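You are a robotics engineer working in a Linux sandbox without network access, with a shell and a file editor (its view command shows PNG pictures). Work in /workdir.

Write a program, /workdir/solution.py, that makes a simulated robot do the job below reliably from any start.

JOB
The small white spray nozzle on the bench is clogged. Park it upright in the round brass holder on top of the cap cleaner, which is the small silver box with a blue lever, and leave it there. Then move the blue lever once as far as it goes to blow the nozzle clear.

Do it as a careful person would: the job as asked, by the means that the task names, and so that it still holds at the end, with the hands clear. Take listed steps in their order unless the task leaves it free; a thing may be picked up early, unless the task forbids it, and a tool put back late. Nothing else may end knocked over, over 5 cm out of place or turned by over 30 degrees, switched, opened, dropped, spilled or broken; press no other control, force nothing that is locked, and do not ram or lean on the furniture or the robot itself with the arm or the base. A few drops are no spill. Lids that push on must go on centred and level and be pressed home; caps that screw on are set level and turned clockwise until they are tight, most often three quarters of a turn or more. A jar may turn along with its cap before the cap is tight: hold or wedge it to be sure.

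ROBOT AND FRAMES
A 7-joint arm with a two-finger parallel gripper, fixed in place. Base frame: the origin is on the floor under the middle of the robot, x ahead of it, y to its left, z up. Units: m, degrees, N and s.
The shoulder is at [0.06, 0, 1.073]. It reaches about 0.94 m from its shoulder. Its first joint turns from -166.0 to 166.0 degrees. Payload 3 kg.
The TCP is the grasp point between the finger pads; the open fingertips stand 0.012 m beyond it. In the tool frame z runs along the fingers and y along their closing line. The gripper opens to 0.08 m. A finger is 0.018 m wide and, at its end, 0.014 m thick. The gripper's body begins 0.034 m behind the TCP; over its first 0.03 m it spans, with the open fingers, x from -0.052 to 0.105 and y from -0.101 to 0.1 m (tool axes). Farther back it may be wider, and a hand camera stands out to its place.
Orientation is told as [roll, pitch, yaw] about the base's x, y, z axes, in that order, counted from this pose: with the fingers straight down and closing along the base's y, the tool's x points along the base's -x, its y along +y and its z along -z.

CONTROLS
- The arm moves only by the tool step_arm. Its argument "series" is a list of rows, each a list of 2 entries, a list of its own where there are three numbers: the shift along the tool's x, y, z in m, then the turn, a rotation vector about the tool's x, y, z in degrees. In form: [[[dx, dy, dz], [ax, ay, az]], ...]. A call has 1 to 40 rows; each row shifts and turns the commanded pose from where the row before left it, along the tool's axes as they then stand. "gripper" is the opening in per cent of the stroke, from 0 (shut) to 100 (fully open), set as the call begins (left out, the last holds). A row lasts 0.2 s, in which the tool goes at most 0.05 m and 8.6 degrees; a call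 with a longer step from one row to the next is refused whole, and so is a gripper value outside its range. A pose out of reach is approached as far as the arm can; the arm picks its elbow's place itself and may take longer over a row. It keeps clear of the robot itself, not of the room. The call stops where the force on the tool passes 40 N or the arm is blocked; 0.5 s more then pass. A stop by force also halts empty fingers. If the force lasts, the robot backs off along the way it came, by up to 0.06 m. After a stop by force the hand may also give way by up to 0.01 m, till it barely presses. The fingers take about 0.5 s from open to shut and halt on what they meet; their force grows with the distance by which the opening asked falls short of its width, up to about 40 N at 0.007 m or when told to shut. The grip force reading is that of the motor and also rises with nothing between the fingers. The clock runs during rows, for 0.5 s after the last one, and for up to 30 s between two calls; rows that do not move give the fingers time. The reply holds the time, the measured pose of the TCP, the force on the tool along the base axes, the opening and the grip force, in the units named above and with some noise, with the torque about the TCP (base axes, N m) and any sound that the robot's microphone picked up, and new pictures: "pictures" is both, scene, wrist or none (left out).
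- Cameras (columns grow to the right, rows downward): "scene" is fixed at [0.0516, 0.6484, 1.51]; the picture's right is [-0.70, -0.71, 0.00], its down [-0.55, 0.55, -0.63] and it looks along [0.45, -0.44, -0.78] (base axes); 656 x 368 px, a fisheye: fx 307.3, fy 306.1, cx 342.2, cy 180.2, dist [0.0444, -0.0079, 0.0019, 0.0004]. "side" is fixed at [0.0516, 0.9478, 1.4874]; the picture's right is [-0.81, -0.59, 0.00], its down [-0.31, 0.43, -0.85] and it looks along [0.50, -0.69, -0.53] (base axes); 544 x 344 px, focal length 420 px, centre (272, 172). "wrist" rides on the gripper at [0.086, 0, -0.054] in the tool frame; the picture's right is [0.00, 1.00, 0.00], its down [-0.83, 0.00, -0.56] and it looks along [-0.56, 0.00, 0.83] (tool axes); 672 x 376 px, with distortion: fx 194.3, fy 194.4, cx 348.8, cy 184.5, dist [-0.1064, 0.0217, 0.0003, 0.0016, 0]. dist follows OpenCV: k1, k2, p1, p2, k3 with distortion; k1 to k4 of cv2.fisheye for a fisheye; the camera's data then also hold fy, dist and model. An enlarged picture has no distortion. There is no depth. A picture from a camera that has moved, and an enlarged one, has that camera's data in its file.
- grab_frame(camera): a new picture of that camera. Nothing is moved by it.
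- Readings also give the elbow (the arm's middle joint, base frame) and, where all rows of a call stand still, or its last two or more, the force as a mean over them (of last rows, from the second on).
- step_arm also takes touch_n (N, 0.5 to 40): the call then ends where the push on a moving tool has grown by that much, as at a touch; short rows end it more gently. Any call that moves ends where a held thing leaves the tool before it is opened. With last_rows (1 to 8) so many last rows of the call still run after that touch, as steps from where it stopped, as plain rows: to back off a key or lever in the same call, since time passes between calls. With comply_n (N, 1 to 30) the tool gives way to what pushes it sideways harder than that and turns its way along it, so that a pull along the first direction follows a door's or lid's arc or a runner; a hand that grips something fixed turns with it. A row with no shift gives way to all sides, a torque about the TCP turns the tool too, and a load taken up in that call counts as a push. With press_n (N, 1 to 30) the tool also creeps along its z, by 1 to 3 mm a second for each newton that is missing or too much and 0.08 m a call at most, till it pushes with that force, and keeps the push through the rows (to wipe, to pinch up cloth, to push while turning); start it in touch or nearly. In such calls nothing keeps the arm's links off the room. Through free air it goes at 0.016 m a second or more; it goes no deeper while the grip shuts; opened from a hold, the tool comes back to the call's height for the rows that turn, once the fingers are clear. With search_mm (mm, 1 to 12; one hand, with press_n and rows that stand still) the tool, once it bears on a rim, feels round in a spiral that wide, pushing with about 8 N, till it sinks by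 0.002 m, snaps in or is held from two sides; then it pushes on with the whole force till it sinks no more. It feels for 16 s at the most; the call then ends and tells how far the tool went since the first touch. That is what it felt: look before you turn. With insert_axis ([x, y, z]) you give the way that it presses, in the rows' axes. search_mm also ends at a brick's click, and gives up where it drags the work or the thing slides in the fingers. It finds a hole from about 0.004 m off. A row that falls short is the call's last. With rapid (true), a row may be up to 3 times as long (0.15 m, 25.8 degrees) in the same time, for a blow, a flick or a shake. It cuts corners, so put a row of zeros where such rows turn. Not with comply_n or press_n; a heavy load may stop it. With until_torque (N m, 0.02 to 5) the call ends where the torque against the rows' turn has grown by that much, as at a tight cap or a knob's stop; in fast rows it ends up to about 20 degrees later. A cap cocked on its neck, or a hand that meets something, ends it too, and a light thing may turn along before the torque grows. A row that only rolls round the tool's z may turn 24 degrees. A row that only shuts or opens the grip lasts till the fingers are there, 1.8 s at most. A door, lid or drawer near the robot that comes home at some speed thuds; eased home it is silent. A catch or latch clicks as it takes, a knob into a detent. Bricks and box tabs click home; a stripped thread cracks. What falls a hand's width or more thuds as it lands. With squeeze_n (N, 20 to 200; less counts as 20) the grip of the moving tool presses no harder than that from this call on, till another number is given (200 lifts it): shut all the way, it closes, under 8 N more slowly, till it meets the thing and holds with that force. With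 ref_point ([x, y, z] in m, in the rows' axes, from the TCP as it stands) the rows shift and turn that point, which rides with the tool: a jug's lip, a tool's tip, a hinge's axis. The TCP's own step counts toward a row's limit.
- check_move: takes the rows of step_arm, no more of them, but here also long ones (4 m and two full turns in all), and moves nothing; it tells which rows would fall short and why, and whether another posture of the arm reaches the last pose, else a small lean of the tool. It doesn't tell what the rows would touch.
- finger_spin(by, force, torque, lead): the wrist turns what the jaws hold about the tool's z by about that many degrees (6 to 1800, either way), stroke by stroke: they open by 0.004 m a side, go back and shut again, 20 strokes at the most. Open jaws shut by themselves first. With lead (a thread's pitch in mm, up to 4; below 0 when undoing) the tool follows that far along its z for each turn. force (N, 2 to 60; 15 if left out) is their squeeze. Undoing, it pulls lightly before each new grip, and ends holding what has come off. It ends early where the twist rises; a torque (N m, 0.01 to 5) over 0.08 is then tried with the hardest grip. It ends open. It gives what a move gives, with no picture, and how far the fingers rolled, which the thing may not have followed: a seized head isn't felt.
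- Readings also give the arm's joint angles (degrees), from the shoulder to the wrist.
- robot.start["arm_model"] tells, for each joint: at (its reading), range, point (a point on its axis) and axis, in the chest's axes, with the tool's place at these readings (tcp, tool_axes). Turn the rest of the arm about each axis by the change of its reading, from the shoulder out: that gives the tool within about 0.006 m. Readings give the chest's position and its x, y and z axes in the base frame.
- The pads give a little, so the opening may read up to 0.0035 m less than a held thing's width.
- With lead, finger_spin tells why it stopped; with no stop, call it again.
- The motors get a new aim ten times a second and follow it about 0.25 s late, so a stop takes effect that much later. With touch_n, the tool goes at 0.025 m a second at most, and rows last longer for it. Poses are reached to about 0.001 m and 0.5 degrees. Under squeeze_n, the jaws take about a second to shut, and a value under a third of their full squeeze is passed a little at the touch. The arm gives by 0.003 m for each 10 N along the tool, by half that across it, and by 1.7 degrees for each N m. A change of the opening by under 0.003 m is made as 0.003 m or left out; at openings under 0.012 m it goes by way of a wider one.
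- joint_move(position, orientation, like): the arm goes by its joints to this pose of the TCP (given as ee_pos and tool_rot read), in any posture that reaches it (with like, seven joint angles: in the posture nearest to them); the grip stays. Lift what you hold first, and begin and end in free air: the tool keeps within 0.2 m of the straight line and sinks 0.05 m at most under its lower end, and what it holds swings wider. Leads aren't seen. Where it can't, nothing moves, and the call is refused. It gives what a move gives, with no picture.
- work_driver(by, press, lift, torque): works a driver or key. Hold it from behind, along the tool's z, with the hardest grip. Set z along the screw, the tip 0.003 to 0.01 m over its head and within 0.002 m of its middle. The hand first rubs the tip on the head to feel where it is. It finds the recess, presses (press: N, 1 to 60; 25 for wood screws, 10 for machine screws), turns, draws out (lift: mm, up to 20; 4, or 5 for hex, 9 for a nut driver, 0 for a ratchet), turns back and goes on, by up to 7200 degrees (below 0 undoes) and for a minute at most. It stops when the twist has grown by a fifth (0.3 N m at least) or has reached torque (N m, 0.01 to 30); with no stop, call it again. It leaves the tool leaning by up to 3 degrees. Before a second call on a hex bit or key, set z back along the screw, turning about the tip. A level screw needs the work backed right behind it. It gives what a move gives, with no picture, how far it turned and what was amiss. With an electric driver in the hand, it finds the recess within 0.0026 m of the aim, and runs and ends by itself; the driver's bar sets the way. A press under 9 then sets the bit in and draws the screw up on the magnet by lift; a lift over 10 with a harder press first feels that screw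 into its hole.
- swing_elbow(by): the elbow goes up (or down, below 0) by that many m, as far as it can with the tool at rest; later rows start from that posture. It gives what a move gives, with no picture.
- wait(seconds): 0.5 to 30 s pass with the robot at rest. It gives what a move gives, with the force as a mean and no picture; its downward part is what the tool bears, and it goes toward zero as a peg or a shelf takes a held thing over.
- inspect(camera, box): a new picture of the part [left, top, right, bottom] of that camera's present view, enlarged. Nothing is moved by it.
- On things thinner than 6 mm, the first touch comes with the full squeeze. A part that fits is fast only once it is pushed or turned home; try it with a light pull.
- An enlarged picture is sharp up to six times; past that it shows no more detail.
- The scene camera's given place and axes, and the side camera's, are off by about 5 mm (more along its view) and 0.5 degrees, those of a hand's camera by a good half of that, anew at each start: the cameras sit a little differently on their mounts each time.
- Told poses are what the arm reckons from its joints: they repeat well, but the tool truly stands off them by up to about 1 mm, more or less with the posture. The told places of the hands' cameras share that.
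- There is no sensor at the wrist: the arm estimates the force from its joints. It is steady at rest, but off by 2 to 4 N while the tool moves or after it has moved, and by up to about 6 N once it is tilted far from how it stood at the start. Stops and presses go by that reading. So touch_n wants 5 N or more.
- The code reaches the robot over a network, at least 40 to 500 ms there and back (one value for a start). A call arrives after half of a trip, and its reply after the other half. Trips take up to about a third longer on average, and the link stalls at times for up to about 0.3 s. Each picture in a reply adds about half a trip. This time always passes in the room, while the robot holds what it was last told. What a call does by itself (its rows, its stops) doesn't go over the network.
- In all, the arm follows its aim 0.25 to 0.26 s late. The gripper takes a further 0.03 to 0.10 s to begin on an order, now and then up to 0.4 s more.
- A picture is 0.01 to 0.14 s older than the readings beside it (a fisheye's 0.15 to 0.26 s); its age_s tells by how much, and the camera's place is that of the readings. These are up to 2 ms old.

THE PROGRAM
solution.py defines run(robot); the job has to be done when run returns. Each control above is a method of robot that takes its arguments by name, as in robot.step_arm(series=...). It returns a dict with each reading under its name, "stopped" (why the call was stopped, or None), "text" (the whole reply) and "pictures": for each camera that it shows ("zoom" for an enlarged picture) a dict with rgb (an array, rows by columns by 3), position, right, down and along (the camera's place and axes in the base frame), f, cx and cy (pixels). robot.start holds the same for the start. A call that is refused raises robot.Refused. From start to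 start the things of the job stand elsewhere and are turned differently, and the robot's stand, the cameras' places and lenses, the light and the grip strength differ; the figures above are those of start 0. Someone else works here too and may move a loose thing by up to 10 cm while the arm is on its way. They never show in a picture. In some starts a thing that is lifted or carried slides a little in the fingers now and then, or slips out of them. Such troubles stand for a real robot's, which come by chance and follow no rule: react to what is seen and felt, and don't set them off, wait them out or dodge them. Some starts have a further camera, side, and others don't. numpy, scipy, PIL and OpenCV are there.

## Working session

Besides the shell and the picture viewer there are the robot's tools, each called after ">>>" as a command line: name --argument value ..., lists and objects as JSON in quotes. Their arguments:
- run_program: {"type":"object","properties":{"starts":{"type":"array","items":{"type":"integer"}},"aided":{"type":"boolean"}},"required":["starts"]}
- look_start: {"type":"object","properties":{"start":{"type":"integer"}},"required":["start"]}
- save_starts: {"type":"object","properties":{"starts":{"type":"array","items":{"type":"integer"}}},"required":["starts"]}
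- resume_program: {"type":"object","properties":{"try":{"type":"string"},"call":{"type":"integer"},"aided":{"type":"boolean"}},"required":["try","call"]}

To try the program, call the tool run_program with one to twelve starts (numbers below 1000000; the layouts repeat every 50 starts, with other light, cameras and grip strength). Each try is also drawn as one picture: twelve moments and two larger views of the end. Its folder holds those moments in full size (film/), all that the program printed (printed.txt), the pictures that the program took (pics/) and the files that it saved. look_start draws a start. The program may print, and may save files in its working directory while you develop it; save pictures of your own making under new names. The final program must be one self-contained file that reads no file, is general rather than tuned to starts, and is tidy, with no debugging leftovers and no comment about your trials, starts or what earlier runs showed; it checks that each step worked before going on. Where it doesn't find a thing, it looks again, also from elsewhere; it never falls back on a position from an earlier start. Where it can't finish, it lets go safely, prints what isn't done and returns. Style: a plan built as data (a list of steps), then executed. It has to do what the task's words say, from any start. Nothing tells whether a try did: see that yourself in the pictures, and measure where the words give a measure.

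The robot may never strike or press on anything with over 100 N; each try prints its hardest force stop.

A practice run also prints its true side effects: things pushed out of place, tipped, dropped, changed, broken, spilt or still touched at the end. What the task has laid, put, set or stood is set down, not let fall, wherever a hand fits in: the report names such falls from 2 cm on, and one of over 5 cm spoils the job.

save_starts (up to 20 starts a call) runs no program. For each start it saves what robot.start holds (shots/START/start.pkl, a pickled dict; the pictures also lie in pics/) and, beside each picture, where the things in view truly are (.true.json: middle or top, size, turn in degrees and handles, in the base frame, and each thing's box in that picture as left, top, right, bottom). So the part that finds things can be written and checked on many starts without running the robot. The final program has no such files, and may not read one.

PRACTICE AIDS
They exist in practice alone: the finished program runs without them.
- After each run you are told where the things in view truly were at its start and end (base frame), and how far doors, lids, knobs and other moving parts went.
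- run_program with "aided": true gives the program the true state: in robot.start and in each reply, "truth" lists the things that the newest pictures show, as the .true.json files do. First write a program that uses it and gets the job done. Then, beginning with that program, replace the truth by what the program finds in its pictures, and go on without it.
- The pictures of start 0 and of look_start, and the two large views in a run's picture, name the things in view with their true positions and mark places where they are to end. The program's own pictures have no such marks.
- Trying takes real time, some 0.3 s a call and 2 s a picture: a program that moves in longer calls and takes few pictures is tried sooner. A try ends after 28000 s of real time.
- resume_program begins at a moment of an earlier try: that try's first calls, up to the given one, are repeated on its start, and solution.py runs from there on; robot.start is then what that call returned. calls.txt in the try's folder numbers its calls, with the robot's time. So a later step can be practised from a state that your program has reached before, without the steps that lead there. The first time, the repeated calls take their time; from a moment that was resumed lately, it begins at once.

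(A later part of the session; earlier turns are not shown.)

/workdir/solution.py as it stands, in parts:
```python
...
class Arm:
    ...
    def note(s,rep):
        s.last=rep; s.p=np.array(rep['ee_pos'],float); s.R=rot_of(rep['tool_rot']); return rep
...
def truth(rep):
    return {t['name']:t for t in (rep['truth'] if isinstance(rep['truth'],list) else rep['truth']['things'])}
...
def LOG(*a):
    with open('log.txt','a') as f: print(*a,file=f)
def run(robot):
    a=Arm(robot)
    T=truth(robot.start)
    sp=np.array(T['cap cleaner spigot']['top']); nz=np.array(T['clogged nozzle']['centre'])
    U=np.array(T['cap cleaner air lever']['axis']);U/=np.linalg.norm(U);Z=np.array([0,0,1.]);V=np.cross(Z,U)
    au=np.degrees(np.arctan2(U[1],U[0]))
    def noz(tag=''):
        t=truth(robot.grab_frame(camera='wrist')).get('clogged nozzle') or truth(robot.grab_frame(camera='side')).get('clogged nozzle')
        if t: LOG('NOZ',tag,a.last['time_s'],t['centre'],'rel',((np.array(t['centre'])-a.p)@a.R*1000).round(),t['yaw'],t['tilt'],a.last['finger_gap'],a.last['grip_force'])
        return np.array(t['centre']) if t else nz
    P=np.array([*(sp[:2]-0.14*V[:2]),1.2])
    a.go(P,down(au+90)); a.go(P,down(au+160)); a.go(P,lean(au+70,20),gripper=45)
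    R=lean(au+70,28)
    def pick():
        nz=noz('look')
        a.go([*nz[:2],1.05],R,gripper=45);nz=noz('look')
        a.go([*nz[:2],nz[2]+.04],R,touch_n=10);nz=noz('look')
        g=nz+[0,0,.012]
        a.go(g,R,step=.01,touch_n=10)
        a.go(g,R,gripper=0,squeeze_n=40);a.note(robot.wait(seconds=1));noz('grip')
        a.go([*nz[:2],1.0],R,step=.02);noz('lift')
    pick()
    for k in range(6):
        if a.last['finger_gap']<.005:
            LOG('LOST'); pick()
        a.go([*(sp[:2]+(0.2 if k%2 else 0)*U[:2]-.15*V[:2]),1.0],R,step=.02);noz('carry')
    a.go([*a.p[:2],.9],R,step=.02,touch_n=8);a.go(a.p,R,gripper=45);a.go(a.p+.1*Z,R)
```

>>> run_program --starts '[22,72,122,172,19,69,119,169]' --aided true

```text
start 22: the program ran to its end; ended at 57 s after 40 calls; force stops 0; side effects: none; picture: runs/007_start22/film.png
truly, at the start (base frame, m): clogged nozzle middle [0.533, 0.27, 0.887], turned 80.0 degrees; cap cleaner spigot top [0.438, 0.537, 0.944], turned -135.0 degrees; cap cleaner air lever middle [0.483, 0.503, 0.977], turned to -0.0 degrees (shut 0.0, open 35.0); clogged caps dish middle [0.606, 0.172, 0.888], turned -45.0 degrees
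truly, at the end (base frame, m): clogged nozzle middle [0.415, 0.351, 0.887], turned 100.0 degrees; cap cleaner spigot top [0.438, 0.537, 0.944], turned -135.0 degrees; cap cleaner air lever middle [0.483, 0.503, 0.977], turned to -0.0 degrees (shut 0.0, open 35.0); clogged caps dish middle [0.606, 0.172, 0.888], turned -45.0 degrees; right aerosol bench drawer middle [0.544, 0.403, 0.747], slid to 0.0 (shut 0.0, open 0.36); compressor drain valve middle [0.801, 0.236, 0.949], turned to 0.0 degrees (shut 0.0, open 90.0); compressor switch middle [0.818, 0.28, 1.059], turned to -0.0 degrees (shut 0.0, open 50.0); ink bottle middle [0.17, 0.58, 0.947], turned -45.0 degrees
truly, parts that move: cap cleaner air lever turns from 0 (shut) to 35 (open) degrees: -0 at the start, -0 to -0 on the way, -0 at the end; ink mixer cup slides from 0 (shut) to 5 (open) mm: -0 at the start, -0 to -0 on the way, -0 at the end; ink mixer switch turns from 0 (shut) to 50 (open) degrees: -0 at the start, -0 to -0 on the way, -0 at the end; compressor switch turns from 0 (shut) to 50 (open) degrees: -0 at the start, -0 to -0 on the way, -0 at the end; compressor drain valve turns from 0 (shut) to 90 (open) degrees: 0 at the start, 0 to 0 on the way, 0 at the end; right aerosol bench drawer slides from 0 (shut) to 360 (open) mm: 0 at the start, 0 to 0 on the way, 0 at the end

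start 72: the program ran to its end; ended at 48 s after 29 calls; force stops 0; side effects: none; picture: runs/007_start72/film.png
truly, at the start (base frame, m): clogged nozzle middle [0.533, 0.27, 0.887], turned 80.0 degrees; cap cleaner spigot top [0.438, 0.537, 0.944], turned -135.0 degrees; cap cleaner air lever middle [0.483, 0.503, 0.977], turned to -0.0 degrees (shut 0.0, open 35.0); ink bottle cap middle [0.17, 0.58, 1.021], turned -45.0 degrees; clogged caps dish middle [0.606, 0.172, 0.888], turned -45.0 degrees; compressor switch middle [0.818, 0.28, 1.059], turned to -0.0 degrees (shut 0.0, open 50.0)
truly, at the end (base frame, m): clogged nozzle middle [0.385, 0.362, 0.887], turned 117.0 degrees; cap cleaner spigot top [0.438, 0.537, 0.944], turned -135.0 degrees; cap cleaner air lever middle [0.483, 0.503, 0.977], turned to -0.0 degrees (shut 0.0, open 35.0); clogged caps dish middle [0.606, 0.172, 0.888], turned -45.0 degrees; right aerosol bench drawer middle [0.544, 0.403, 0.747], slid to 0.0 (shut 0.0, open 0.36); ink bottle cap middle [0.17, 0.58, 1.021], turned -45.0 degrees; ink bottle middle [0.17, 0.58, 0.947], turned -45.0 degrees; compressor drain valve middle [0.801, 0.236, 0.949], turned to 0.0 degrees (shut 0.0, open 90.0); compressor switch middle [0.818, 0.28, 1.059], turned to -0.0 degrees (shut 0.0, open 50.0); ink mixer cup middle [0.297, 0.735, 0.975], slid to -0.0 (shut 0.0, open 0.005); ink mixer switch middle [0.213, 0.694, 0.906], turned to -0.0 degrees (shut 0.0, open 50.0); ink bottle cap middle [0.113, 0.636, 1.021], turned -45.0 degrees; ink bottle middle [0.113, 0.636, 0.947], turned -45.0 degrees
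truly, parts that move: cap cleaner air lever turns from 0 (shut) to 35 (open) degrees: -0 at the start, -0 to -0 on the way, -0 at the end; compressor switch turns from 0 (shut) to 50 (open) degrees: -0 at the start, -0 to -0 on the way, -0 at the end; ink mixer cup slides from 0 (shut) to 5 (open) mm: -0 at the start, -0 to -0 on the way, -0 at the end; ink mixer switch turns from 0 (shut) to 50 (open) degrees: -0 at the start, -0 to -0 on the way, -0 at the end; compressor drain valve turns from 0 (shut) to 90 (open) degrees: 0 at the start, 0 to 0 on the way, 0 at the end; right aerosol bench drawer slides from 0 (shut) to 360 (open) mm: 0 at the start, 0 to 0 on the way, 0 at the end

start 122: the program ran to its end; ended at 132 s after 84 calls; force stops 5, the hardest at 47 N; side effects: clogged cap tipped; picture: runs/007_start122/film.png
truly, at the start (base frame, m): clogged nozzle middle [0.533, 0.27, 0.887], turned 80.0 degrees; cap cleaner spigot top [0.438, 0.537, 0.944], turned -135.0 degrees; cap cleaner air lever middle [0.483, 0.503, 0.977], turned to -0.0 degrees (shut 0.0, open 35.0); clogged caps dish middle [0.606, 0.172, 0.888], turned -45.0 degrees; compressor switch middle [0.818, 0.28, 1.059], turned to -0.0 degrees (shut 0.0, open 50.0)
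truly, at the end (base frame, m): clogged nozzle middle [0.693, 0.346, 0.887], turned 118.0 degrees; cap cleaner spigot top [0.438, 0.537, 0.944], turned -135.0 degrees; cap cleaner air lever middle [0.483, 0.503, 0.977], turned to -0.0 degrees (shut 0.0, open 35.0); clogged caps dish middle [0.606, 0.172, 0.888], turned -45.0 degrees; right aerosol bench drawer middle [0.544, 0.403, 0.747], slid to 0.0 (shut 0.0, open 0.36); compressor drain valve middle [0.801, 0.236, 0.949], turned to 0.0 degrees (shut 0.0, open 90.0); compressor switch middle [0.818, 0.28, 1.059], turned to -0.0 degrees (shut 0.0, open 50.0); ink bottle middle [0.17, 0.58, 0.947], turned -45.0 degrees
truly, parts that move: cap cleaner air lever turns from 0 (shut) to 35 (open) degrees: -0 at the start, -0 to -0 on the way, -0 at the end; compressor switch turns from 0 (shut) to 50 (open) degrees: -0 at the start, -0 to -0 on the way, -0 at the end; ink mixer cup slides from 0 (shut) to 5 (open) mm: -0 at the start, -0 to -0 on the way, -0 at the end; ink mixer switch turns from 0 (shut) to 50 (open) degrees: -0 at the start, -0 to -0 on the way, -0 at the end; compressor drain valve turns from 0 (shut) to 90 (open) degrees: 0 at the start, 0 to 0 on the way, 0 at the end; right aerosol bench drawer slides from 0 (shut) to 360 (open) mm: 0 at the start, 0 to 0 on the way, 0 at the end

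start 172: the program ran to its end; ended at 62 s after 40 calls; force stops 0; side effects: none; picture: runs/007_start172/film.png
truly, at the start (base frame, m): clogged nozzle middle [0.533, 0.27, 0.887], turned 80.0 degrees; cap cleaner spigot top [0.438, 0.537, 0.944], turned -135.0 degrees; cap cleaner air lever middle [0.483, 0.503, 0.977], turned to -0.0 degrees (shut 0.0, open 35.0); clogged caps dish middle [0.606, 0.172, 0.888], turned -45.0 degrees
truly, at the end (base frame, m): clogged nozzle middle [0.466, 0.285, 0.887], turned 100.0 degrees; cap cleaner spigot top [0.438, 0.537, 0.944], turned -135.0 degrees; cap cleaner air lever middle [0.483, 0.503, 0.977], turned to -0.0 degrees (shut 0.0, open 35.0); clogged caps dish middle [0.606, 0.172, 0.888], turned -45.0 degrees; right aerosol bench drawer middle [0.544, 0.403, 0.747], slid to 0.0 (shut 0.0, open 0.36); compressor drain valve middle [0.801, 0.236, 0.949], turned to 0.0 degrees (shut 0.0, open 90.0); compressor switch middle [0.818, 0.28, 1.059], turned to -0.0 degrees (shut 0.0, open 50.0); ink bottle cap middle [0.17, 0.58, 1.021], turned -45.0 degrees; ink bottle middle [0.17, 0.58, 0.947], turned -45.0 degrees
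truly, parts that move: cap cleaner air lever turns from 0 (shut) to 35 (open) degrees: -0 at the start, -0 to -0 on the way, -0 at the end; ink mixer cup slides from 0 (shut) to 5 (open) mm: -0 at the start, -0 to -0 on the way, -0 at the end; ink mixer switch turns from 0 (shut) to 50 (open) degrees: -0 at the start, -0 to -0 on the way, -0 at the end; compressor switch turns from 0 (shut) to 50 (open) degrees: -0 at the start, -0 to -0 on the way, -0 at the end; compressor drain valve turns from 0 (shut) to 90 (open) degrees: 0 at the start, 0 to 0 on the way, 0 at the end; right aerosol bench drawer slides from 0 (shut) to 360 (open) mm: 0 at the start, 0 to 0 on the way, 0 at the end

start 19: the program ran to its end; ended at 58 s after 40 calls; force stops 0; side effects: none; picture: runs/007_start19/film.png
truly, at the start (base frame, m): clogged nozzle middle [0.469, 0.286, 0.887], turned -99.0 degrees; cap cleaner spigot top [0.403, 0.502, 0.944], turned -135.0 degrees; cap cleaner air lever middle [0.447, 0.467, 0.977], turned to -0.0 degrees (shut 0.0, open 35.0); clogged caps dish middle [0.544, 0.163, 0.888], turned -45.0 degrees; compressor switch middle [0.782, 0.245, 1.059], turned to -0.0 degrees (shut 0.0, open 50.0); compressor drain valve middle [0.766, 0.201, 0.949], turned to 0.0 degrees (shut 0.0, open 90.0)
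truly, at the end (base frame, m): clogged nozzle middle [0.438, 0.255, 0.887], turned -83.0 degrees; cap cleaner spigot top [0.403, 0.502, 0.944], turned -135.0 degrees; cap cleaner air lever middle [0.447, 0.467, 0.977], turned to -0.0 degrees (shut 0.0, open 35.0); clogged caps dish middle [0.544, 0.163, 0.888], turned -45.0 degrees; right aerosol bench drawer middle [0.509, 0.367, 0.747], slid to 0.0 (shut 0.0, open 0.36); compressor drain valve middle [0.766, 0.201, 0.949], turned to 0.0 degrees (shut 0.0, open 90.0); compressor switch middle [0.782, 0.245, 1.059], turned to -0.0 degrees (shut 0.0, open 50.0); ink bottle middle [0.134, 0.544, 0.947], turned -45.0 degrees
truly, parts that move: cap cleaner air lever turns from 0 (shut) to 35 (open) degrees: -0 at the start, -0 to -0 on the way, -0 at the end; compressor switch turns from 0 (shut) to 50 (open) degrees: -0 at the start, -0 to -0 on the way, -0 at the end; compressor drain valve turns from 0 (shut) to 90 (open) degrees: 0 at the start, 0 to 0 on the way, 0 at the end; ink mixer cup slides from 0 (shut) to 5 (open) mm: -0 at the start, -0 to -0 on the way, -0 at the end; ink mixer switch turns from 0 (shut) to 50 (open) degrees: -0 at the start, -0 to -0 on the way, -0 at the end; right aerosol bench drawer slides from 0 (shut) to 360 (open) mm: 0 at the start, 0 to 0 on the way, 0 at the end

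start 69: the program ran to its end; ended at 46 s after 29 calls; force stops 0; side effects: none; picture: runs/007_start69/film.png
truly, at the start (base frame, m): clogged nozzle middle [0.469, 0.286, 0.887], turned -99.0 degrees; cap cleaner spigot top [0.403, 0.502, 0.944], turned -135.0 degrees; cap cleaner air lever middle [0.448, 0.467, 0.977], turned to -0.0 degrees (shut 0.0, open 35.0); ink bottle cap middle [0.134, 0.544, 1.021], turned -45.0 degrees; ink bottle middle [0.134, 0.544, 0.947], turned -45.0 degrees; ink bottle cap middle [0.078, 0.601, 1.021], turned -45.0 degrees
truly, at the end (base frame, m): clogged nozzle middle [0.439, 0.255, 0.887], turned -99.0 degrees; cap cleaner spigot top [0.403, 0.502, 0.944], turned -135.0 degrees; cap cleaner air lever middle [0.448, 0.467, 0.977], turned to -0.0 degrees (shut 0.0, open 35.0); clogged caps dish middle [0.544, 0.163, 0.888], turned -45.0 degrees; compressor drain valve middle [0.766, 0.2, 0.949], turned to 0.0 degrees (shut 0.0, open 90.0); ink bottle cap middle [0.134, 0.544, 1.021], turned -45.0 degrees; ink bottle middle [0.134, 0.544, 0.947], turned -45.0 degrees
truly, parts that move: cap cleaner air lever turns from 0 (shut) to 35 (open) degrees: -0 at the start, -0 to -0 on the way, -0 at the end; ink mixer cup slides from 0 (shut) to 5 (open) mm: -0 at the start, -0 to -0 on the way, -0 at the end; ink mixer switch turns from 0 (shut) to 50 (open) degrees: -0 at the start, -0 to -0 on the way, -0 at the end; compressor drain valve turns from 0 (shut) to 90 (open) degrees: 0 at the start, 0 to 0 on the way, 0 at the end

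start 119: the program ran to its end; ended at 46 s after 29 calls; force stops 0; side effects: none; picture: runs/007_start119/film.png
truly, at the start (base frame, m): clogged nozzle middle [0.469, 0.286, 0.887], turned -99.0 degrees; cap cleaner spigot top [0.403, 0.502, 0.944], turned -135.0 degrees; cap cleaner air lever middle [0.448, 0.467, 0.977], turned to -0.0 degrees (shut 0.0, open 35.0); ink bottle cap middle [0.134, 0.544, 1.021], turned -45.0 degrees; ink bottle cap middle [0.078, 0.601, 1.021], turned -45.0 degrees; ink bottle middle [0.134, 0.544, 0.947], turned -45.0 degrees; ink mixer cup middle [0.262, 0.7, 0.975], slid to -0.0 (shut 0.0, open 0.005); ink bottle middle [0.078, 0.601, 0.947], turned -45.0 degrees; ink mixer switch middle [0.178, 0.659, 0.906], turned to -0.0 degrees (shut 0.0, open 50.0); black tint pump middle [0.163, 0.905, 1.224], slid to -0.0 (shut 0.0, open 0.013)
truly, at the end (base frame, m): clogged nozzle middle [0.438, 0.255, 0.887], turned -99.0 degrees; cap cleaner spigot top [0.403, 0.502, 0.944], turned -135.0 degrees; cap cleaner air lever middle [0.448, 0.467, 0.977], turned to -0.0 degrees (shut 0.0, open 35.0); clogged caps dish middle [0.544, 0.163, 0.888], turned -45.0 degrees; right aerosol bench drawer middle [0.509, 0.367, 0.747], slid to 0.0 (shut 0.0, open 0.36); compressor drain valve middle [0.766, 0.2, 0.949], turned to 0.0 degrees (shut 0.0, open 90.0); compressor switch middle [0.782, 0.245, 1.059], turned to -0.0 degrees (shut 0.0, open 50.0); ink bottle cap middle [0.134, 0.544, 1.021], turned -45.0 degrees; ink bottle middle [0.134, 0.544, 0.947], turned -45.0 degrees
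truly, parts that move: cap cleaner air lever turns from 0 (shut) to 35 (open) degrees: -0 at the start, -0 to -0 on the way, -0 at the end; ink mixer cup slides from 0 (shut) to 5 (open) mm: -0 at the start, -0 to -0 on the way, -0 at the end; ink mixer switch turns from 0 (shut) to 50 (open) degrees: -0 at the start, -0 to -0 on the way, -0 at the end; black tint pump slides from 0 (shut) to 13 (open) mm: -0 at the start, -0 to -0 on the way, -0 at the end; right aerosol bench drawer slides from 0 (shut) to 360 (open) mm: 0 at the start, 0 to 0 on the way, 0 at the end; compressor switch turns from 0 (shut) to 50 (open) degrees: -0 at the start, -0 to -0 on the way, -0 at the end; compressor drain valve turns from 0 (shut) to 90 (open) degrees: 0 at the start, 0 to 0 on the way, 0 at the end

start 169: the program ran to its end; ended at 47 s after 29 calls; force stops 0; side effects: none; picture: runs/007_start169/film.png
truly, at the start (base frame, m): clogged nozzle middle [0.469, 0.286, 0.887], turned -99.0 degrees; cap cleaner spigot top [0.403, 0.502, 0.944], turned -135.0 degrees; cap cleaner air lever middle [0.448, 0.467, 0.977], turned to -0.0 degrees (shut 0.0, open 35.0); clogged caps dish middle [0.544, 0.163, 0.888], turned -45.0 degrees; compressor switch middle [0.782, 0.245, 1.059], turned to -0.0 degrees (shut 0.0, open 50.0); compressor drain valve middle [0.766, 0.2, 0.949], turned to 0.0 degrees (shut 0.0, open 90.0)
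truly, at the end (base frame, m): clogged nozzle middle [0.439, 0.255, 0.887], turned -98.0 degrees; cap cleaner spigot top [0.403, 0.502, 0.944], turned -135.0 degrees; cap cleaner air lever middle [0.448, 0.467, 0.977], turned to -0.0 degrees (shut 0.0, open 35.0); clogged caps dish middle [0.544, 0.163, 0.888], turned -45.0 degrees; right aerosol bench drawer middle [0.509, 0.367, 0.747], slid to 0.0 (shut 0.0, open 0.36); compressor drain valve middle [0.766, 0.2, 0.949], turned to 0.0 degrees (shut 0.0, open 90.0); compressor switch middle [0.782, 0.245, 1.059], turned to -0.0 degrees (shut 0.0, open 50.0); ink bottle cap middle [0.134, 0.544, 1.021], turned -45.0 degrees; ink bottle middle [0.134, 0.544, 0.947], turned -45.0 degrees
truly, parts that move: cap cleaner air lever turns from 0 (shut) to 35 (open) degrees: -0 at the start, -0 to -0 on the way, -0 at the end; compressor switch turns from 0 (shut) to 50 (open) degrees: -0 at the start, -0 to -0 on the way, -0 at the end; compressor drain valve turns from 0 (shut) to 90 (open) degrees: 0 at the start, 0 to 0 on the way, 0 at the end; ink mixer cup slides from 0 (shut) to 5 (open) mm: -0 at the start, -0 to -0 on the way, -0 at the end; ink mixer switch turns from 0 (shut) to 50 (open) degrees: -0 at the start, -0 to -0 on the way, -0 at the end; right aerosol bench drawer slides from 0 (shut) to 360 (open) mm: 0 at the start, 0 to 0 on the way, 0 at the end
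```

```bash
cd /workdir; for s in 22 72 122 172 19 69 119 169; do echo "== $s"; grep -E 'NOZ|LOST|stopped' runs/007_start$s/log.txt | sed -E 's/^go .*-> (\[[^]]*\]).*(stopped in row [0-9]*: .{20}).*/\1 \2/' | awk '!/NOZ (look|carry)/ || $0!=p' | grep -vE 'NOZ (grip|lift)' | cut -c1-100 | awk '{k=$0; sub(/NOZ [a-z]+ [0-9.]+ /,"",k); if ($2=="look") {k=$4 $5 $6} else if ($2=="carry") {k=$0; sub(/.*rel/,"",k); sub(/0\.01.*/,"",k)}; if(k!=pk) print; pk=k}' | head -12; done
```

```text
== 22
NOZ look 7.4 [0.533, 0.27, 0.887] rel [ -7. 233. 330.] 80.0 0 0.0361 0.0
NOZ carry 25.3 [0.331, 0.431, 0.99] rel [-6. -1.  9.] 79.0 1 0.0139 31.2
NOZ carry 28.0 [0.473, 0.29, 0.99] rel [-6. -0.  9.] 79.0 1 0.0139 31.3
[0.4196 0.3434 1.001 ] stopped in row 4: the held thing left 
NOZ carry 29.4 [0.503, 0.231, 0.887] rel [-28. 137. 115.] 104.0 0 0.0 23.3
LOST
NOZ look 29.4 [0.503, 0.231, 0.887] rel [-28. 137. 115.] 104.0 0 0.0 23.3
NOZ carry 44.2 [0.473, 0.289, 0.989] rel [-5.  0.  9.] 103.0 0 0.0134 30.6
NOZ carry 47.1 [0.331, 0.431, 0.989] rel [-6.  0. 10.] 102.0 0 0.0134 31.1
[0.4458 0.3178 1.0001] stopped in row 9: the held thing left 
NOZ carry 49.5 [0.423, 0.342, 0.887] rel [-63. -32.  95.] 97.0 0 0.0 24.4
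== 72
NOZ look 7.3 [0.533, 0.27, 0.887] rel [ -8. 232. 332.] 80.0 0 0.036 0.0
NOZ carry 27.0 [0.333, 0.432, 0.989] rel [-5.  1. 10.] 107.0 0 0.0138 27.2
NOZ carry 30.1 [0.473, 0.288, 0.989] rel [-6.  1. 11.] 108.0 1 0.0138 27.2
NOZ carry 33.1 [0.333, 0.43, 0.989] rel [-5.  1. 11.] 107.0 0 0.0138 27.1
NOZ carry 35.9 [0.474, 0.289, 0.99] rel [-5.  2. 10.] 107.0 0 0.0138 26.6
NOZ carry 38.7 [0.332, 0.429, 0.988] rel [-5.  1. 11.] 108.0 0 0.0138 27.2
[0.4252 0.3368 0.9995] stopped in row 7: the held thing left 
NOZ carry 40.8 [0.405, 0.356, 0.887] rel [-62. -26.  95.] 98.0 0 0.0 20.8
== 122
NOZ look 7.7 [0.533, 0.27, 0.887] rel [ -8. 236. 329.] 80.0 0 0.0365 0.0
NOZ look 16.3 [0.598, 0.301, 0.887] rel [45. -0. 70.] 69.0 0 0.0365 0.1
[0.5971 0.3009 0.9923] stopped in row 6: the held thing left 
LOST
NOZ look 25.6 [0.694, 0.346, 0.887] rel [ 45.  -0. 143.] 118.0 90 0.0 21.5
[0.6948 0.3458 0.9142] stopped in row 3: the force on the too
[0.6928 0.346  0.9782] stopped in row 5: the force on the too
[0.5298 0.3835 0.9874] stopped in row 10: the force on the too
NOZ carry 44.2 [0.693, 0.346, 0.887] rel [ 73. 102. 149.] 118.0 90 0.0 0.1
LOST
NOZ look 44.2 [0.693, 0.346, 0.887] rel [ 73. 102. 149.] 118.0 90 0.0 0.1
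[0.6932 0.3462 0.9127] stopped in row 3: the force on the too
== 172
NOZ look 8.4 [0.533, 0.27, 0.887] rel [ -9. 234. 331.] 80.0 0 0.0363 0.1
[0.3881 0.3857 0.9998] stopped in row 10: the held thing left 
NOZ carry 25.8 [0.41, 0.368, 0.887] rel [-43.  25. 105.] 96.0 0 0.0 25.0
LOST
NOZ look 25.8 [0.41, 0.368, 0.887] rel [-43.  25. 105.] 96.0 0 0.0 25.0
NOZ look 33.0 [0.414, 0.292, 0.887] rel [-44.  70.  22.] 103.0 0 0.0359 0.1
NOZ carry 43.0 [0.467, 0.286, 0.988] rel [-12.   1.   7.] 100.0 3 0.0133 34.0
NOZ carry 49.0 [0.467, 0.286, 0.989] rel [-11.   1.   6.] 100.0 3 0.0133 34.3
NOZ carry 51.9 [0.326, 0.427, 0.988] rel [-12.   0.   7.] 100.0 3 0.0133 33.3
NOZ carry 54.7 [0.465, 0.286, 0.988] rel [-13.  -0.   6.] 100.0 3 0.0133 33.9
== 19
NOZ look 8.2 [0.469, 0.286, 0.887] rel [-13. 174. 329.] -99.0 0 0.036 0.2
[0.3743 0.3463 0.9997] stopped in row 7: the held thing left 
NOZ carry 24.4 [0.405, 0.326, 0.887] rel [-36.  31. 108.] -81.0 0 0.0 28.8
LOST
NOZ look 24.4 [0.405, 0.326, 0.887] rel [-36.  31. 108.] -81.0 0 0.0 28.8
NOZ carry 39.1 [0.439, 0.255, 0.99] rel [-5.  0. 10.] -82.0 0 0.0132 37.3
NOZ carry 41.8 [0.296, 0.397, 0.988] rel [-6. -1. 10.] -82.0 1 0.0132 37.2
NOZ carry 44.7 [0.438, 0.253, 0.989] rel [-5.  0.  9.] -83.0 0 0.0132 37.1
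NOZ carry 47.6 [0.298, 0.397, 0.99] rel [-5. -0. 10.] -83.0 0 0.0132 36.7
NOZ carry 50.3 [0.439, 0.255, 0.989] rel [-4.  0.  9.] -83.0 0 0.0132 37.2
== 69
NOZ look 7.3 [0.469, 0.286, 0.887] rel [-12. 176. 329.] -99.0 0 0.0361 0.1
NOZ carry 24.3 [0.298, 0.396, 0.988] rel [-4.  0. 10.] -98.0 0 0.0138 37.9
NOZ carry 27.0 [0.439, 0.255, 0.988] rel [-4. -0. 10.] -99.0 0 0.0138 38.3
NOZ carry 30.0 [0.297, 0.397, 0.989] rel [-5.  0. 11.] -99.0 0 0.0138 38.0
NOZ carry 32.9 [0.44, 0.254, 0.988] rel [-4.  0. 11.] -99.0 0 0.0138 38.1
NOZ carry 35.9 [0.297, 0.396, 0.988] rel [-4.  0. 11.] -98.0 0 0.0138 38.0
NOZ carry 38.9 [0.44, 0.255, 0.989] rel [-5.  0. 11.] -99.0 0 0.0138 37.9
== 119
NOZ look 7.2 [0.469, 0.286, 0.887] rel [-15. 175. 329.] -99.0 0 0.0363 0.1
NOZ carry 24.5 [0.296, 0.397, 0.989] rel [-5. -0.  9.] -99.0 0 0.0139 36.3
NOZ carry 27.4 [0.439, 0.254, 0.989] rel [-5. -0. 10.] -99.0 0 0.0139 36.3
NOZ carry 30.4 [0.296, 0.396, 0.988] rel [-6.  0.  9.] -99.0 0 0.0139 36.6
NOZ carry 33.3 [0.437, 0.255, 0.99] rel [-6. -1.  9.] -99.0 0 0.0139 37.0
NOZ carry 36.1 [0.297, 0.395, 0.989] rel [-5. -0.  9.] -99.0 0 0.0139 36.6
NOZ carry 38.8 [0.438, 0.255, 0.99] rel [-5. -1.  9.] -99.0 0 0.0139 36.9
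== 169
NOZ look 7.4 [0.469, 0.286, 0.887] rel [-14. 177. 328.] -99.0 0 0.0357 0.2
NOZ carry 24.8 [0.298, 0.397, 0.988] rel [-5.  0. 11.] -99.0 0 0.0141 23.3
NOZ carry 27.8 [0.439, 0.253, 0.989] rel [-5. -0. 10.] -99.0 0 0.0141 23.5
NOZ carry 30.9 [0.297, 0.396, 0.988] rel [-5.  0. 11.] -98.0 0 0.0141 23.0
NOZ carry 33.9 [0.438, 0.254, 0.988] rel [-5. -0. 11.] -99.0 1 0.0141 22.7
NOZ carry 36.9 [0.297, 0.396, 0.989] rel [-5. -0. 11.] -99.0 0 0.0141 23.1
NOZ carry 39.9 [0.439, 0.255, 0.988] rel [-5. -0. 10.] -99.0 0 0.0141 22.7
```

```bash
cd /workdir; head -14 runs/007_start122/log.txt | tail -10| cut -c1-170; echo; grep -n -B3 -A12 LOST runs/007_start172/log.txt | cut -c1-140 | head -18; sed -i 's/g=nz+\[0,0,.012\]/g=nz+[0,0,.0085]-0.001*R[:,2]*[1,1,0]/; s/squeeze_n=40/squeeze_n=20/' solution.py
```

```text
go [0.533 0.27  1.05 ] -> [0.5334 0.2686 1.0498] [0.1, 28.0, -155.1] F [-0.5, 0.7, 1.9] gap 0.0365 None [41.6, -8.5, -12.6, 142.0, -11.6, 18.7, -166.1]
NOZ look 10.3 [0.533, 0.27, 0.887] rel [-76.  -2. 144.] 80.0 0 0.0365 0.0
go [0.533 0.27  0.927] -> [0.532  0.2704 0.9272] [0.2, 28.1, -155.2] F [0.7, 0.1, 1.5] gap 0.0365 None [41.1, 7.9, -13.9, 145.2, -17.8, -0.9, -159.1]
NOZ look 16.3 [0.598, 0.301, 0.887] rel [45. -0. 70.] 69.0 0 0.0365 0.1
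go [0.598 0.301 0.899] -> [0.5988 0.3017 0.8994] [-0.4, 27.9, -154.8] F [0.0, 0.8, -0.7] gap 0.0365 None [32.9, 20.5, -4.2, 131.1, -4.8, 0.5, -171.1]
go [0.598 0.301 0.899] -> [0.5982 0.3004 0.8993] [0.1, 27.9, -155.1] F [1.0, -0.1, 2.1] gap 0.0134 None [35.1, 20.5, -6.5, 131.3, -5.5, 0.5, -169.8]
NOZ grip 23.6 [0.597, 0.3, 0.888] rel [-6. -0.  9.] 68.0 0 0.0134 31.4
go [0.598 0.301 1.   ] -> [0.5971 0.3009 0.9923] [0.1, 28.1, -155.1] F [0.8, 1.3, -0.8] gap 0.0 stopped in row 6: the held thing left the tool; the commanded pose is now 
NOZ lift 25.6 [0.694, 0.346, 0.887] rel [ 45.  -0. 143.] 118.0 90 0.0 21.5
LOST

13-NOZ lift 23.3 [0.533, 0.27, 0.988] rel [-5.  1. 11.] 80.0 0 0.0137 33.8
14-go [0.3319 0.4309 1.    ] -> [0.3881 0.3857 0.9998] [0.2, 28.3, -154.9] F [-2.4, -1.1, -0.6] gap 0.0 stopped in row 10: the held thing le
15-NOZ carry 25.8 [0.41, 0.368, 0.887] rel [-43.  25. 105.] 96.0 0 0.0 25.0
16:LOST
17-NOZ look 25.8 [0.41, 0.368, 0.887] rel [-43.  25. 105.] 96.0 0 0.0 25.0
18-go [0.41  0.368 1.05 ] -> [0.41   0.3676 1.0498] [0.0, 28.0, -154.8] F [-2.3, -1.4, -0.8] gap 0.0359 None [31.7, -14.8, 15.3, 147.0, -17.
19-NOZ look 27.2 [0.41, 0.368, 0.887] rel [-76.  -0. 144.] 96.0 0 0.0359 0.0
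20-go [0.41  0.368 0.927] -> [0.4098 0.3676 0.927 ] [0.1, 28.2, -154.8] F [-2.6, 0.6, -2.5] gap 0.0359 None [20.1, 3.3, 20.6, 145.3, -63.7, 
21-NOZ look 33.0 [0.414, 0.292, 0.887] rel [-44.  70.  22.] 103.0 0 0.0359 0.1
22-go [0.414 0.292 0.899] -> [0.4142 0.2927 0.899 ] [0.0, 27.9, -155.2] F [-2.6, 0.7, -1.6] gap 0.0359 None [15.5, 3.1, 14.2, 149.1, -88.5, 
23-go [0.414 0.292 0.899] -> [0.414  0.292  0.8989] [0.0, 27.9, -155.2] F [-2.6, 0.7, -0.8] gap 0.0133 None [15.4, 3.1, 14.1, 149.1, -88.6, 
24-NOZ grip 39.5 [0.407, 0.289, 0.888] rel [-12.  -0.   6.] 101.0 1 0.0133 34.0
25-go [0.414 0.292 1.   ] -> [0.4135 0.292  1.0003] [-0.2, 27.9, -155.1] F [-2.4, 0.6, -0.2] gap 0.0133 None [35.9, -16.8, 1.5, 158.4, -25.4
26-NOZ lift 41.6 [0.407, 0.289, 0.989] rel [-12.   0.   7.] 100.0 3 0.0133 34.4
27-go [0.4734 0.2895 1.    ] -> [0.4736 0.2897 0.9999] [-0.1, 28.0, -155.0] F [-3.0, 0.3, -1.6] gap 0.0133 None [36.8, -8.8, -3.9, 150.7, -2
28-NOZ carry 43.0 [0.467, 0.286, 0.988] rel [-12.   1.   7.] 100.0 3 0.0133 34.0
```

>>> run_program --starts '[22,172,19,72]' --aided true

```text
start 22: the program ran to its end; ended at 70 s after 51 calls; force stops 0; side effects: clogged cap tipped; clogged cap on the floor; picture: runs/008_start22/film.png
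truly, at the start (base frame, m): clogged nozzle middle [0.533, 0.27, 0.887], turned 80.0 degrees; cap cleaner spigot top [0.438, 0.537, 0.944], turned -135.0 degrees; cap cleaner air lever middle [0.483, 0.503, 0.977], turned to -0.0 degrees (shut 0.0, open 35.0); clogged caps dish middle [0.606, 0.172, 0.888], turned -45.0 degrees
truly, at the end (base frame, m): clogged nozzle middle [0.296, 0.029, 0.007], turned -60.0 degrees; cap cleaner spigot top [0.438, 0.537, 0.944], turned -135.0 degrees; cap cleaner air lever middle [0.483, 0.503, 0.977], turned to -0.0 degrees (shut 0.0, open 35.0); clogged caps dish middle [0.606, 0.172, 0.888], turned -45.0 degrees; compressor switch middle [0.818, 0.28, 1.059], turned to -0.0 degrees (shut 0.0, open 50.0); compressor drain valve middle [0.801, 0.236, 0.949], turned to 0.0 degrees (shut 0.0, open 90.0); right aerosol bench drawer middle [0.544, 0.403, 0.747], slid to 0.0 (shut 0.0, open 0.36); ink bottle cap middle [0.17, 0.58, 1.021], turned -45.0 degrees; ink bottle middle [0.17, 0.58, 0.947], turned -45.0 degrees
truly, parts that move: cap cleaner air lever turns from 0 (shut) to 35 (open) degrees: -0 at the start, -0 to -0 on the way, -0 at the end; ink mixer cup slides from 0 (shut) to 5 (open) mm: -0 at the start, -0 to -0 on the way, -0 at the end; ink mixer switch turns from 0 (shut) to 50 (open) degrees: -0 at the start, -0 to -0 on the way, -0 at the end; compressor switch turns from 0 (shut) to 50 (open) degrees: -0 at the start, -0 to -0 on the way, -0 at the end; compressor drain valve turns from 0 (shut) to 90 (open) degrees: 0 at the start, 0 to 0 on the way, 0 at the end; right aerosol bench drawer slides from 0 (shut) to 360 (open) mm: 0 at the start, 0 to 0 on the way, 0 at the end

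start 172: the program ran to its end; ended at 61 s after 40 calls; force stops 0; side effects: none; picture: runs/008_start172/film.png
truly, at the start (base frame, m): clogged nozzle middle [0.533, 0.27, 0.887], turned 80.0 degrees; cap cleaner spigot top [0.438, 0.537, 0.944], turned -135.0 degrees; cap cleaner air lever middle [0.483, 0.503, 0.977], turned to -0.0 degrees (shut 0.0, open 35.0); clogged caps dish middle [0.606, 0.172, 0.888], turned -45.0 degrees
truly, at the end (base frame, m): clogged nozzle middle [0.473, 0.29, 0.887], turned 99.0 degrees; cap cleaner spigot top [0.438, 0.537, 0.944], turned -135.0 degrees; cap cleaner air lever middle [0.483, 0.503, 0.977], turned to -0.0 degrees (shut 0.0, open 35.0); clogged caps dish middle [0.606, 0.172, 0.888], turned -45.0 degrees; right aerosol bench drawer middle [0.544, 0.403, 0.747], slid to 0.0 (shut 0.0, open 0.36); compressor drain valve middle [0.801, 0.236, 0.949], turned to 0.0 degrees (shut 0.0, open 90.0); compressor switch middle [0.818, 0.28, 1.059], turned to -0.0 degrees (shut 0.0, open 50.0); ink bottle cap middle [0.17, 0.58, 1.021], turned -45.0 degrees; ink bottle middle [0.17, 0.58, 0.947], turned -45.0 degrees
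truly, parts that move: cap cleaner air lever turns from 0 (shut) to 35 (open) degrees: -0 at the start, -0 to -0 on the way, -0 at the end; ink mixer cup slides from 0 (shut) to 5 (open) mm: -0 at the start, -0 to -0 on the way, -0 at the end; ink mixer switch turns from 0 (shut) to 50 (open) degrees: -0 at the start, -0 to -0 on the way, -0 at the end; compressor switch turns from 0 (shut) to 50 (open) degrees: -0 at the start, -0 to -0 on the way, -0 at the end; compressor drain valve turns from 0 (shut) to 90 (open) degrees: 0 at the start, 0 to 0 on the way, 0 at the end; right aerosol bench drawer slides from 0 (shut) to 360 (open) mm: 0 at the start, 0 to 0 on the way, 0 at the end

start 19: the program ran to its end; ended at 60 s after 40 calls; force stops 1, the hardest at 43 N; side effects: clogged cap tipped; picture: runs/008_start19/film.png
truly, at the start (base frame, m): clogged nozzle middle [0.469, 0.286, 0.887], turned -99.0 degrees; cap cleaner spigot top [0.403, 0.502, 0.944], turned -135.0 degrees; cap cleaner air lever middle [0.447, 0.467, 0.977], turned to -0.0 degrees (shut 0.0, open 35.0); clogged caps dish middle [0.544, 0.163, 0.888], turned -45.0 degrees; compressor switch middle [0.782, 0.245, 1.059], turned to -0.0 degrees (shut 0.0, open 50.0); compressor drain valve middle [0.766, 0.201, 0.949], turned to 0.0 degrees (shut 0.0, open 90.0)
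truly, at the end (base frame, m): clogged nozzle middle [0.335, 0.269, 0.887], turned 18.0 degrees; cap cleaner spigot top [0.403, 0.502, 0.944], turned -135.0 degrees; cap cleaner air lever middle [0.447, 0.467, 0.977], turned to -0.0 degrees (shut 0.0, open 35.0); clogged caps dish middle [0.544, 0.163, 0.888], turned -45.0 degrees; right aerosol bench drawer middle [0.509, 0.367, 0.747], slid to 0.0 (shut 0.0, open 0.36); compressor drain valve middle [0.766, 0.201, 0.949], turned to 0.0 degrees (shut 0.0, open 90.0); compressor switch middle [0.782, 0.245, 1.059], turned to -0.0 degrees (shut 0.0, open 50.0); ink bottle middle [0.134, 0.544, 0.947], turned -45.0 degrees
truly, parts that move: cap cleaner air lever turns from 0 (shut) to 35 (open) degrees: -0 at the start, -0 to -0 on the way, -0 at the end; compressor switch turns from 0 (shut) to 50 (open) degrees: -0 at the start, -0 to -0 on the way, -0 at the end; compressor drain valve turns from 0 (shut) to 90 (open) degrees: 0 at the start, 0 to 0 on the way, 0 at the end; ink mixer cup slides from 0 (shut) to 5 (open) mm: -0 at the start, -0 to -0 on the way, -0 at the end; ink mixer switch turns from 0 (shut) to 50 (open) degrees: -0 at the start, -0 to -0 on the way, -0 at the end; right aerosol bench drawer slides from 0 (shut) to 360 (open) mm: 0 at the start, 0 to 0 on the way, 0 at the end

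start 72: the program crashed; ended at 34 s after 26 calls; force stops 0; side effects: clogged cap tipped; clogged cap on the floor; picture: runs/008_start72/film.png
truly, at the start (base frame, m): clogged nozzle middle [0.533, 0.27, 0.887], turned 80.0 degrees; cap cleaner spigot top [0.438, 0.537, 0.944], turned -135.0 degrees; cap cleaner air lever middle [0.483, 0.503, 0.977], turned to -0.0 degrees (shut 0.0, open 35.0); ink bottle cap middle [0.17, 0.58, 1.021], turned -45.0 degrees; clogged caps dish middle [0.606, 0.172, 0.888], turned -45.0 degrees; compressor switch middle [0.818, 0.28, 1.059], turned to -0.0 degrees (shut 0.0, open 50.0)
truly, at the end (base frame, m): clogged nozzle middle [0.356, 0.197, 0.007], turned 138.0 degrees; cap cleaner spigot top [0.438, 0.537, 0.944], turned -135.0 degrees; cap cleaner air lever middle [0.483, 0.503, 0.977], turned to -0.0 degrees (shut 0.0, open 35.0); clogged caps dish middle [0.606, 0.172, 0.888], turned -45.0 degrees; right aerosol bench drawer middle [0.544, 0.403, 0.747], slid to 0.0 (shut 0.0, open 0.36); ink bottle cap middle [0.17, 0.58, 1.021], turned -45.0 degrees
truly, parts that move: cap cleaner air lever turns from 0 (shut) to 35 (open) degrees: -0 at the start, -0 to -0 on the way, -0 at the end; compressor switch turns from 0 (shut) to 50 (open) degrees: -0 at the start, -0 to -0 on the way, -0 at the end; ink mixer cup slides from 0 (shut) to 5 (open) mm: -0 at the start, -0 to -0 on the way, -0 at the end; ink mixer switch turns from 0 (shut) to 50 (open) degrees: -0 at the start, -0 to -0 on the way, -0 at the end; compressor drain valve turns from 0 (shut) to 90 (open) degrees: 0 at the start, 0 to 0 on the way, 0 at the end; right aerosol bench drawer slides from 0 (shut) to 360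 (open) mm: 0 at the start, 0 to 0 on the way, 0 at the end
Traceback (most recent call last):
  File "solution.py", line 65, in run
    LOG('LOST'); pick()
                 ~~~~^^
  File "solution.py", line 59, in pick
    a.go(g,R,step=.01,touch_n=10)
    ~~~~^^^^^^^^^^^^^^^^^^^^^^^^^
  File "solution.py", line 23, in go
    rep=s.note(s.r.step_arm(series=rows,**kw))
               ~~~~~~~~~~~~^^^^^^^^^^^^^^^^^^
Refused: the rows must be a list of 1 to 40 entries
```

```bash
cd /workdir; for s in 22 172 19 72; do echo "== $s"; grep -E 'NOZ|LOST|stopped' runs/008_start$s/log.txt | sed -E 's/^go .*-> (\[[^]]*\]).*(stopped in row [0-9]*: .{20}).*/\1 \2/' | grep -v 'NOZ look' | cut -c1-100 | head -14; done
```

```text
== 22
NOZ grip 20.0 [0.533, 0.271, 0.888] rel [-3. -1.  7.] 80.0 0 0.0141 17.3
NOZ lift 21.9 [0.532, 0.271, 0.993] rel [-3. -1.  7.] 79.0 0 0.0141 17.5
NOZ carry 25.2 [0.332, 0.431, 0.992] rel [-3. -0.  7.] 80.0 0 0.0141 17.3
[0.4646 0.2978 0.9984] stopped in row 11: the held thing left 
NOZ carry 28.0 [0.44, 0.321, 0.887] rel [-63. -31.  93.] 97.0 0 0.0 24.3
LOST
NOZ grip 39.1 [0.44, 0.322, 0.888] rel [-3. -1.  7.] 97.0 0 0.0139 18.7
NOZ lift 41.0 [0.44, 0.321, 0.992] rel [-4.  1.  7.] 97.0 0 0.0139 18.2
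[0.3388 0.4254 0.9981] stopped in row 8: the held thing left 
NOZ carry 43.2 [0.386, 0.407, 0.887] rel [-21.  35. 115.] 114.0 90 0.0 24.6
LOST
NOZ grip 57.3 [0.374, 0.318, 0.889] rel [-11.   0.   2.] 118.0 90 0.0137 18.3
NOZ lift 59.2 [0.373, 0.317, 0.993] rel [-12.  -0.   2.] 118.0 90 0.0137 18.2
NOZ carry 60.9 [0.465, 0.286, 0.993] rel [-11.   0.   1.] 118.0 90 0.0137 18.2
== 172
NOZ grip 21.6 [0.533, 0.27, 0.888] rel [-3. -0.  7.] 80.0 0 0.014 17.7
NOZ lift 23.7 [0.533, 0.271, 0.993] rel [-3.  0.  7.] 80.0 0 0.014 17.6
NOZ carry 27.2 [0.334, 0.432, 0.992] rel [-3. -0.  7.] 80.0 0 0.014 17.6
[0.3659 0.3973 0.9996] stopped in row 3: the held thing left 
NOZ carry 28.7 [0.34, 0.423, 0.887] rel [-64. -34.  94.] 107.0 0 0.0 20.5
LOST
NOZ grip 41.2 [0.34, 0.423, 0.888] rel [-3.  0.  7.] 106.0 0 0.014 18.8
NOZ lift 43.3 [0.34, 0.423, 0.992] rel [-3.  0.  7.] 106.0 0 0.014 18.3
NOZ carry 44.3 [0.333, 0.431, 0.992] rel [-3.  0.  7.] 106.0 1 0.014 18.4
NOZ carry 47.1 [0.475, 0.29, 0.992] rel [-3. -0.  8.] 99.0 0 0.0137 18.1
NOZ carry 50.1 [0.332, 0.431, 0.992] rel [-3. -1.  7.] 100.0 1 0.0137 17.1
NOZ carry 53.0 [0.474, 0.29, 0.993] rel [-2.  1.  7.] 99.0 0 0.0137 17.7
== 19
NOZ grip 20.4 [0.469, 0.286, 0.887] rel [-3. -1.  8.] -99.0 0 0.0142 19.7
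NOZ lift 22.3 [0.47, 0.287, 0.992] rel [-3. -0.  7.] -99.0 0 0.0142 19.2
[0.3659 0.3516 0.9992] stopped in row 7: the held thing left 
NOZ carry 24.2 [0.296, 0.31, 0.887] rel [-124.    8.   61.] 13.0 90 0.0 28.8
LOST
[0.3191 0.2824 0.9071] stopped in row 6: the force on the too
[0.3232 0.2759 0.9067] stopped in row 1: the force on the too
NOZ grip 37.8 [0.335, 0.269, 0.887] rel [-3. 11. 20.] 18.0 90 0.0233 0.2
NOZ lift 39.5 [0.335, 0.269, 0.887] rel [-48.   3. 103.] 18.0 90 0.0233 0.0
NOZ carry 41.4 [0.335, 0.269, 0.887] rel [-131.  -58.   57.] 18.0 90 0.0233 0.1
NOZ carry 44.3 [0.335, 0.269, 0.887] rel [-70. 132.  92.] 18.0 90 0.0233 0.1
NOZ carry 47.2 [0.335, 0.269, 0.887] rel [-131.  -58.   59.] 18.0 90 0.0233 0.1
NOZ carry 50.1 [0.335, 0.269, 0.887] rel [-70. 132.  91.] 18.0 90 0.0233 0.1
NOZ carry 53.0 [0.335, 0.269, 0.887] rel [-130.  -57.   59.] 18.0 90 0.0233 0.2
== 72
NOZ grip 20.1 [0.534, 0.269, 0.888] rel [-3.  1.  7.] 80.0 1 0.0143 16.3
NOZ lift 22.1 [0.534, 0.269, 0.993] rel [-3.  1.  7.] 80.0 1 0.0143 15.8
NOZ carry 25.6 [0.332, 0.43, 0.992] rel [-3.  1.  7.] 103.0 2 0.014 15.4
NOZ carry 28.6 [0.474, 0.289, 0.993] rel [-3.  1.  7.] 102.0 1 0.014 15.7
[0.4371 0.3263 1.0011] stopped in row 3: the held thing left 
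NOZ carry 29.9 [0.322, 0.161, 0.221] rel [-521.  100.  606.] 112.0 3 0.0 21.4
LOST
```

```bash
cd /workdir; python3 - <<'E'
s=open('solution.py').read()
s=s.replace("g=nz+[0,0,.0085]-0.001*R[:,2]*[1,1,0]","g=nz+[0,0,.0115]")
s=s.replace("gripper=0,squeeze_n=20","gripper=15.5")
s=s.replace("""        if a.last['finger_gap']<.005:
            LOG('LOST'); pick()""","""        if a.last['stopped'] or a.last['finger_gap']<.0128:
            LOG('LOST'); a.note(robot.wait(seconds=1)); t=truth(robot.grab_frame(camera='wrist')).get('clogged nozzle'); LOG(t)
            if not t or t['tilt']>20 or t['centre'][2]<.8: return
            pick()""").replace("range(6)","range(8)")
open('solution.py','w').write(s)
E
```

```text
(no output)
```

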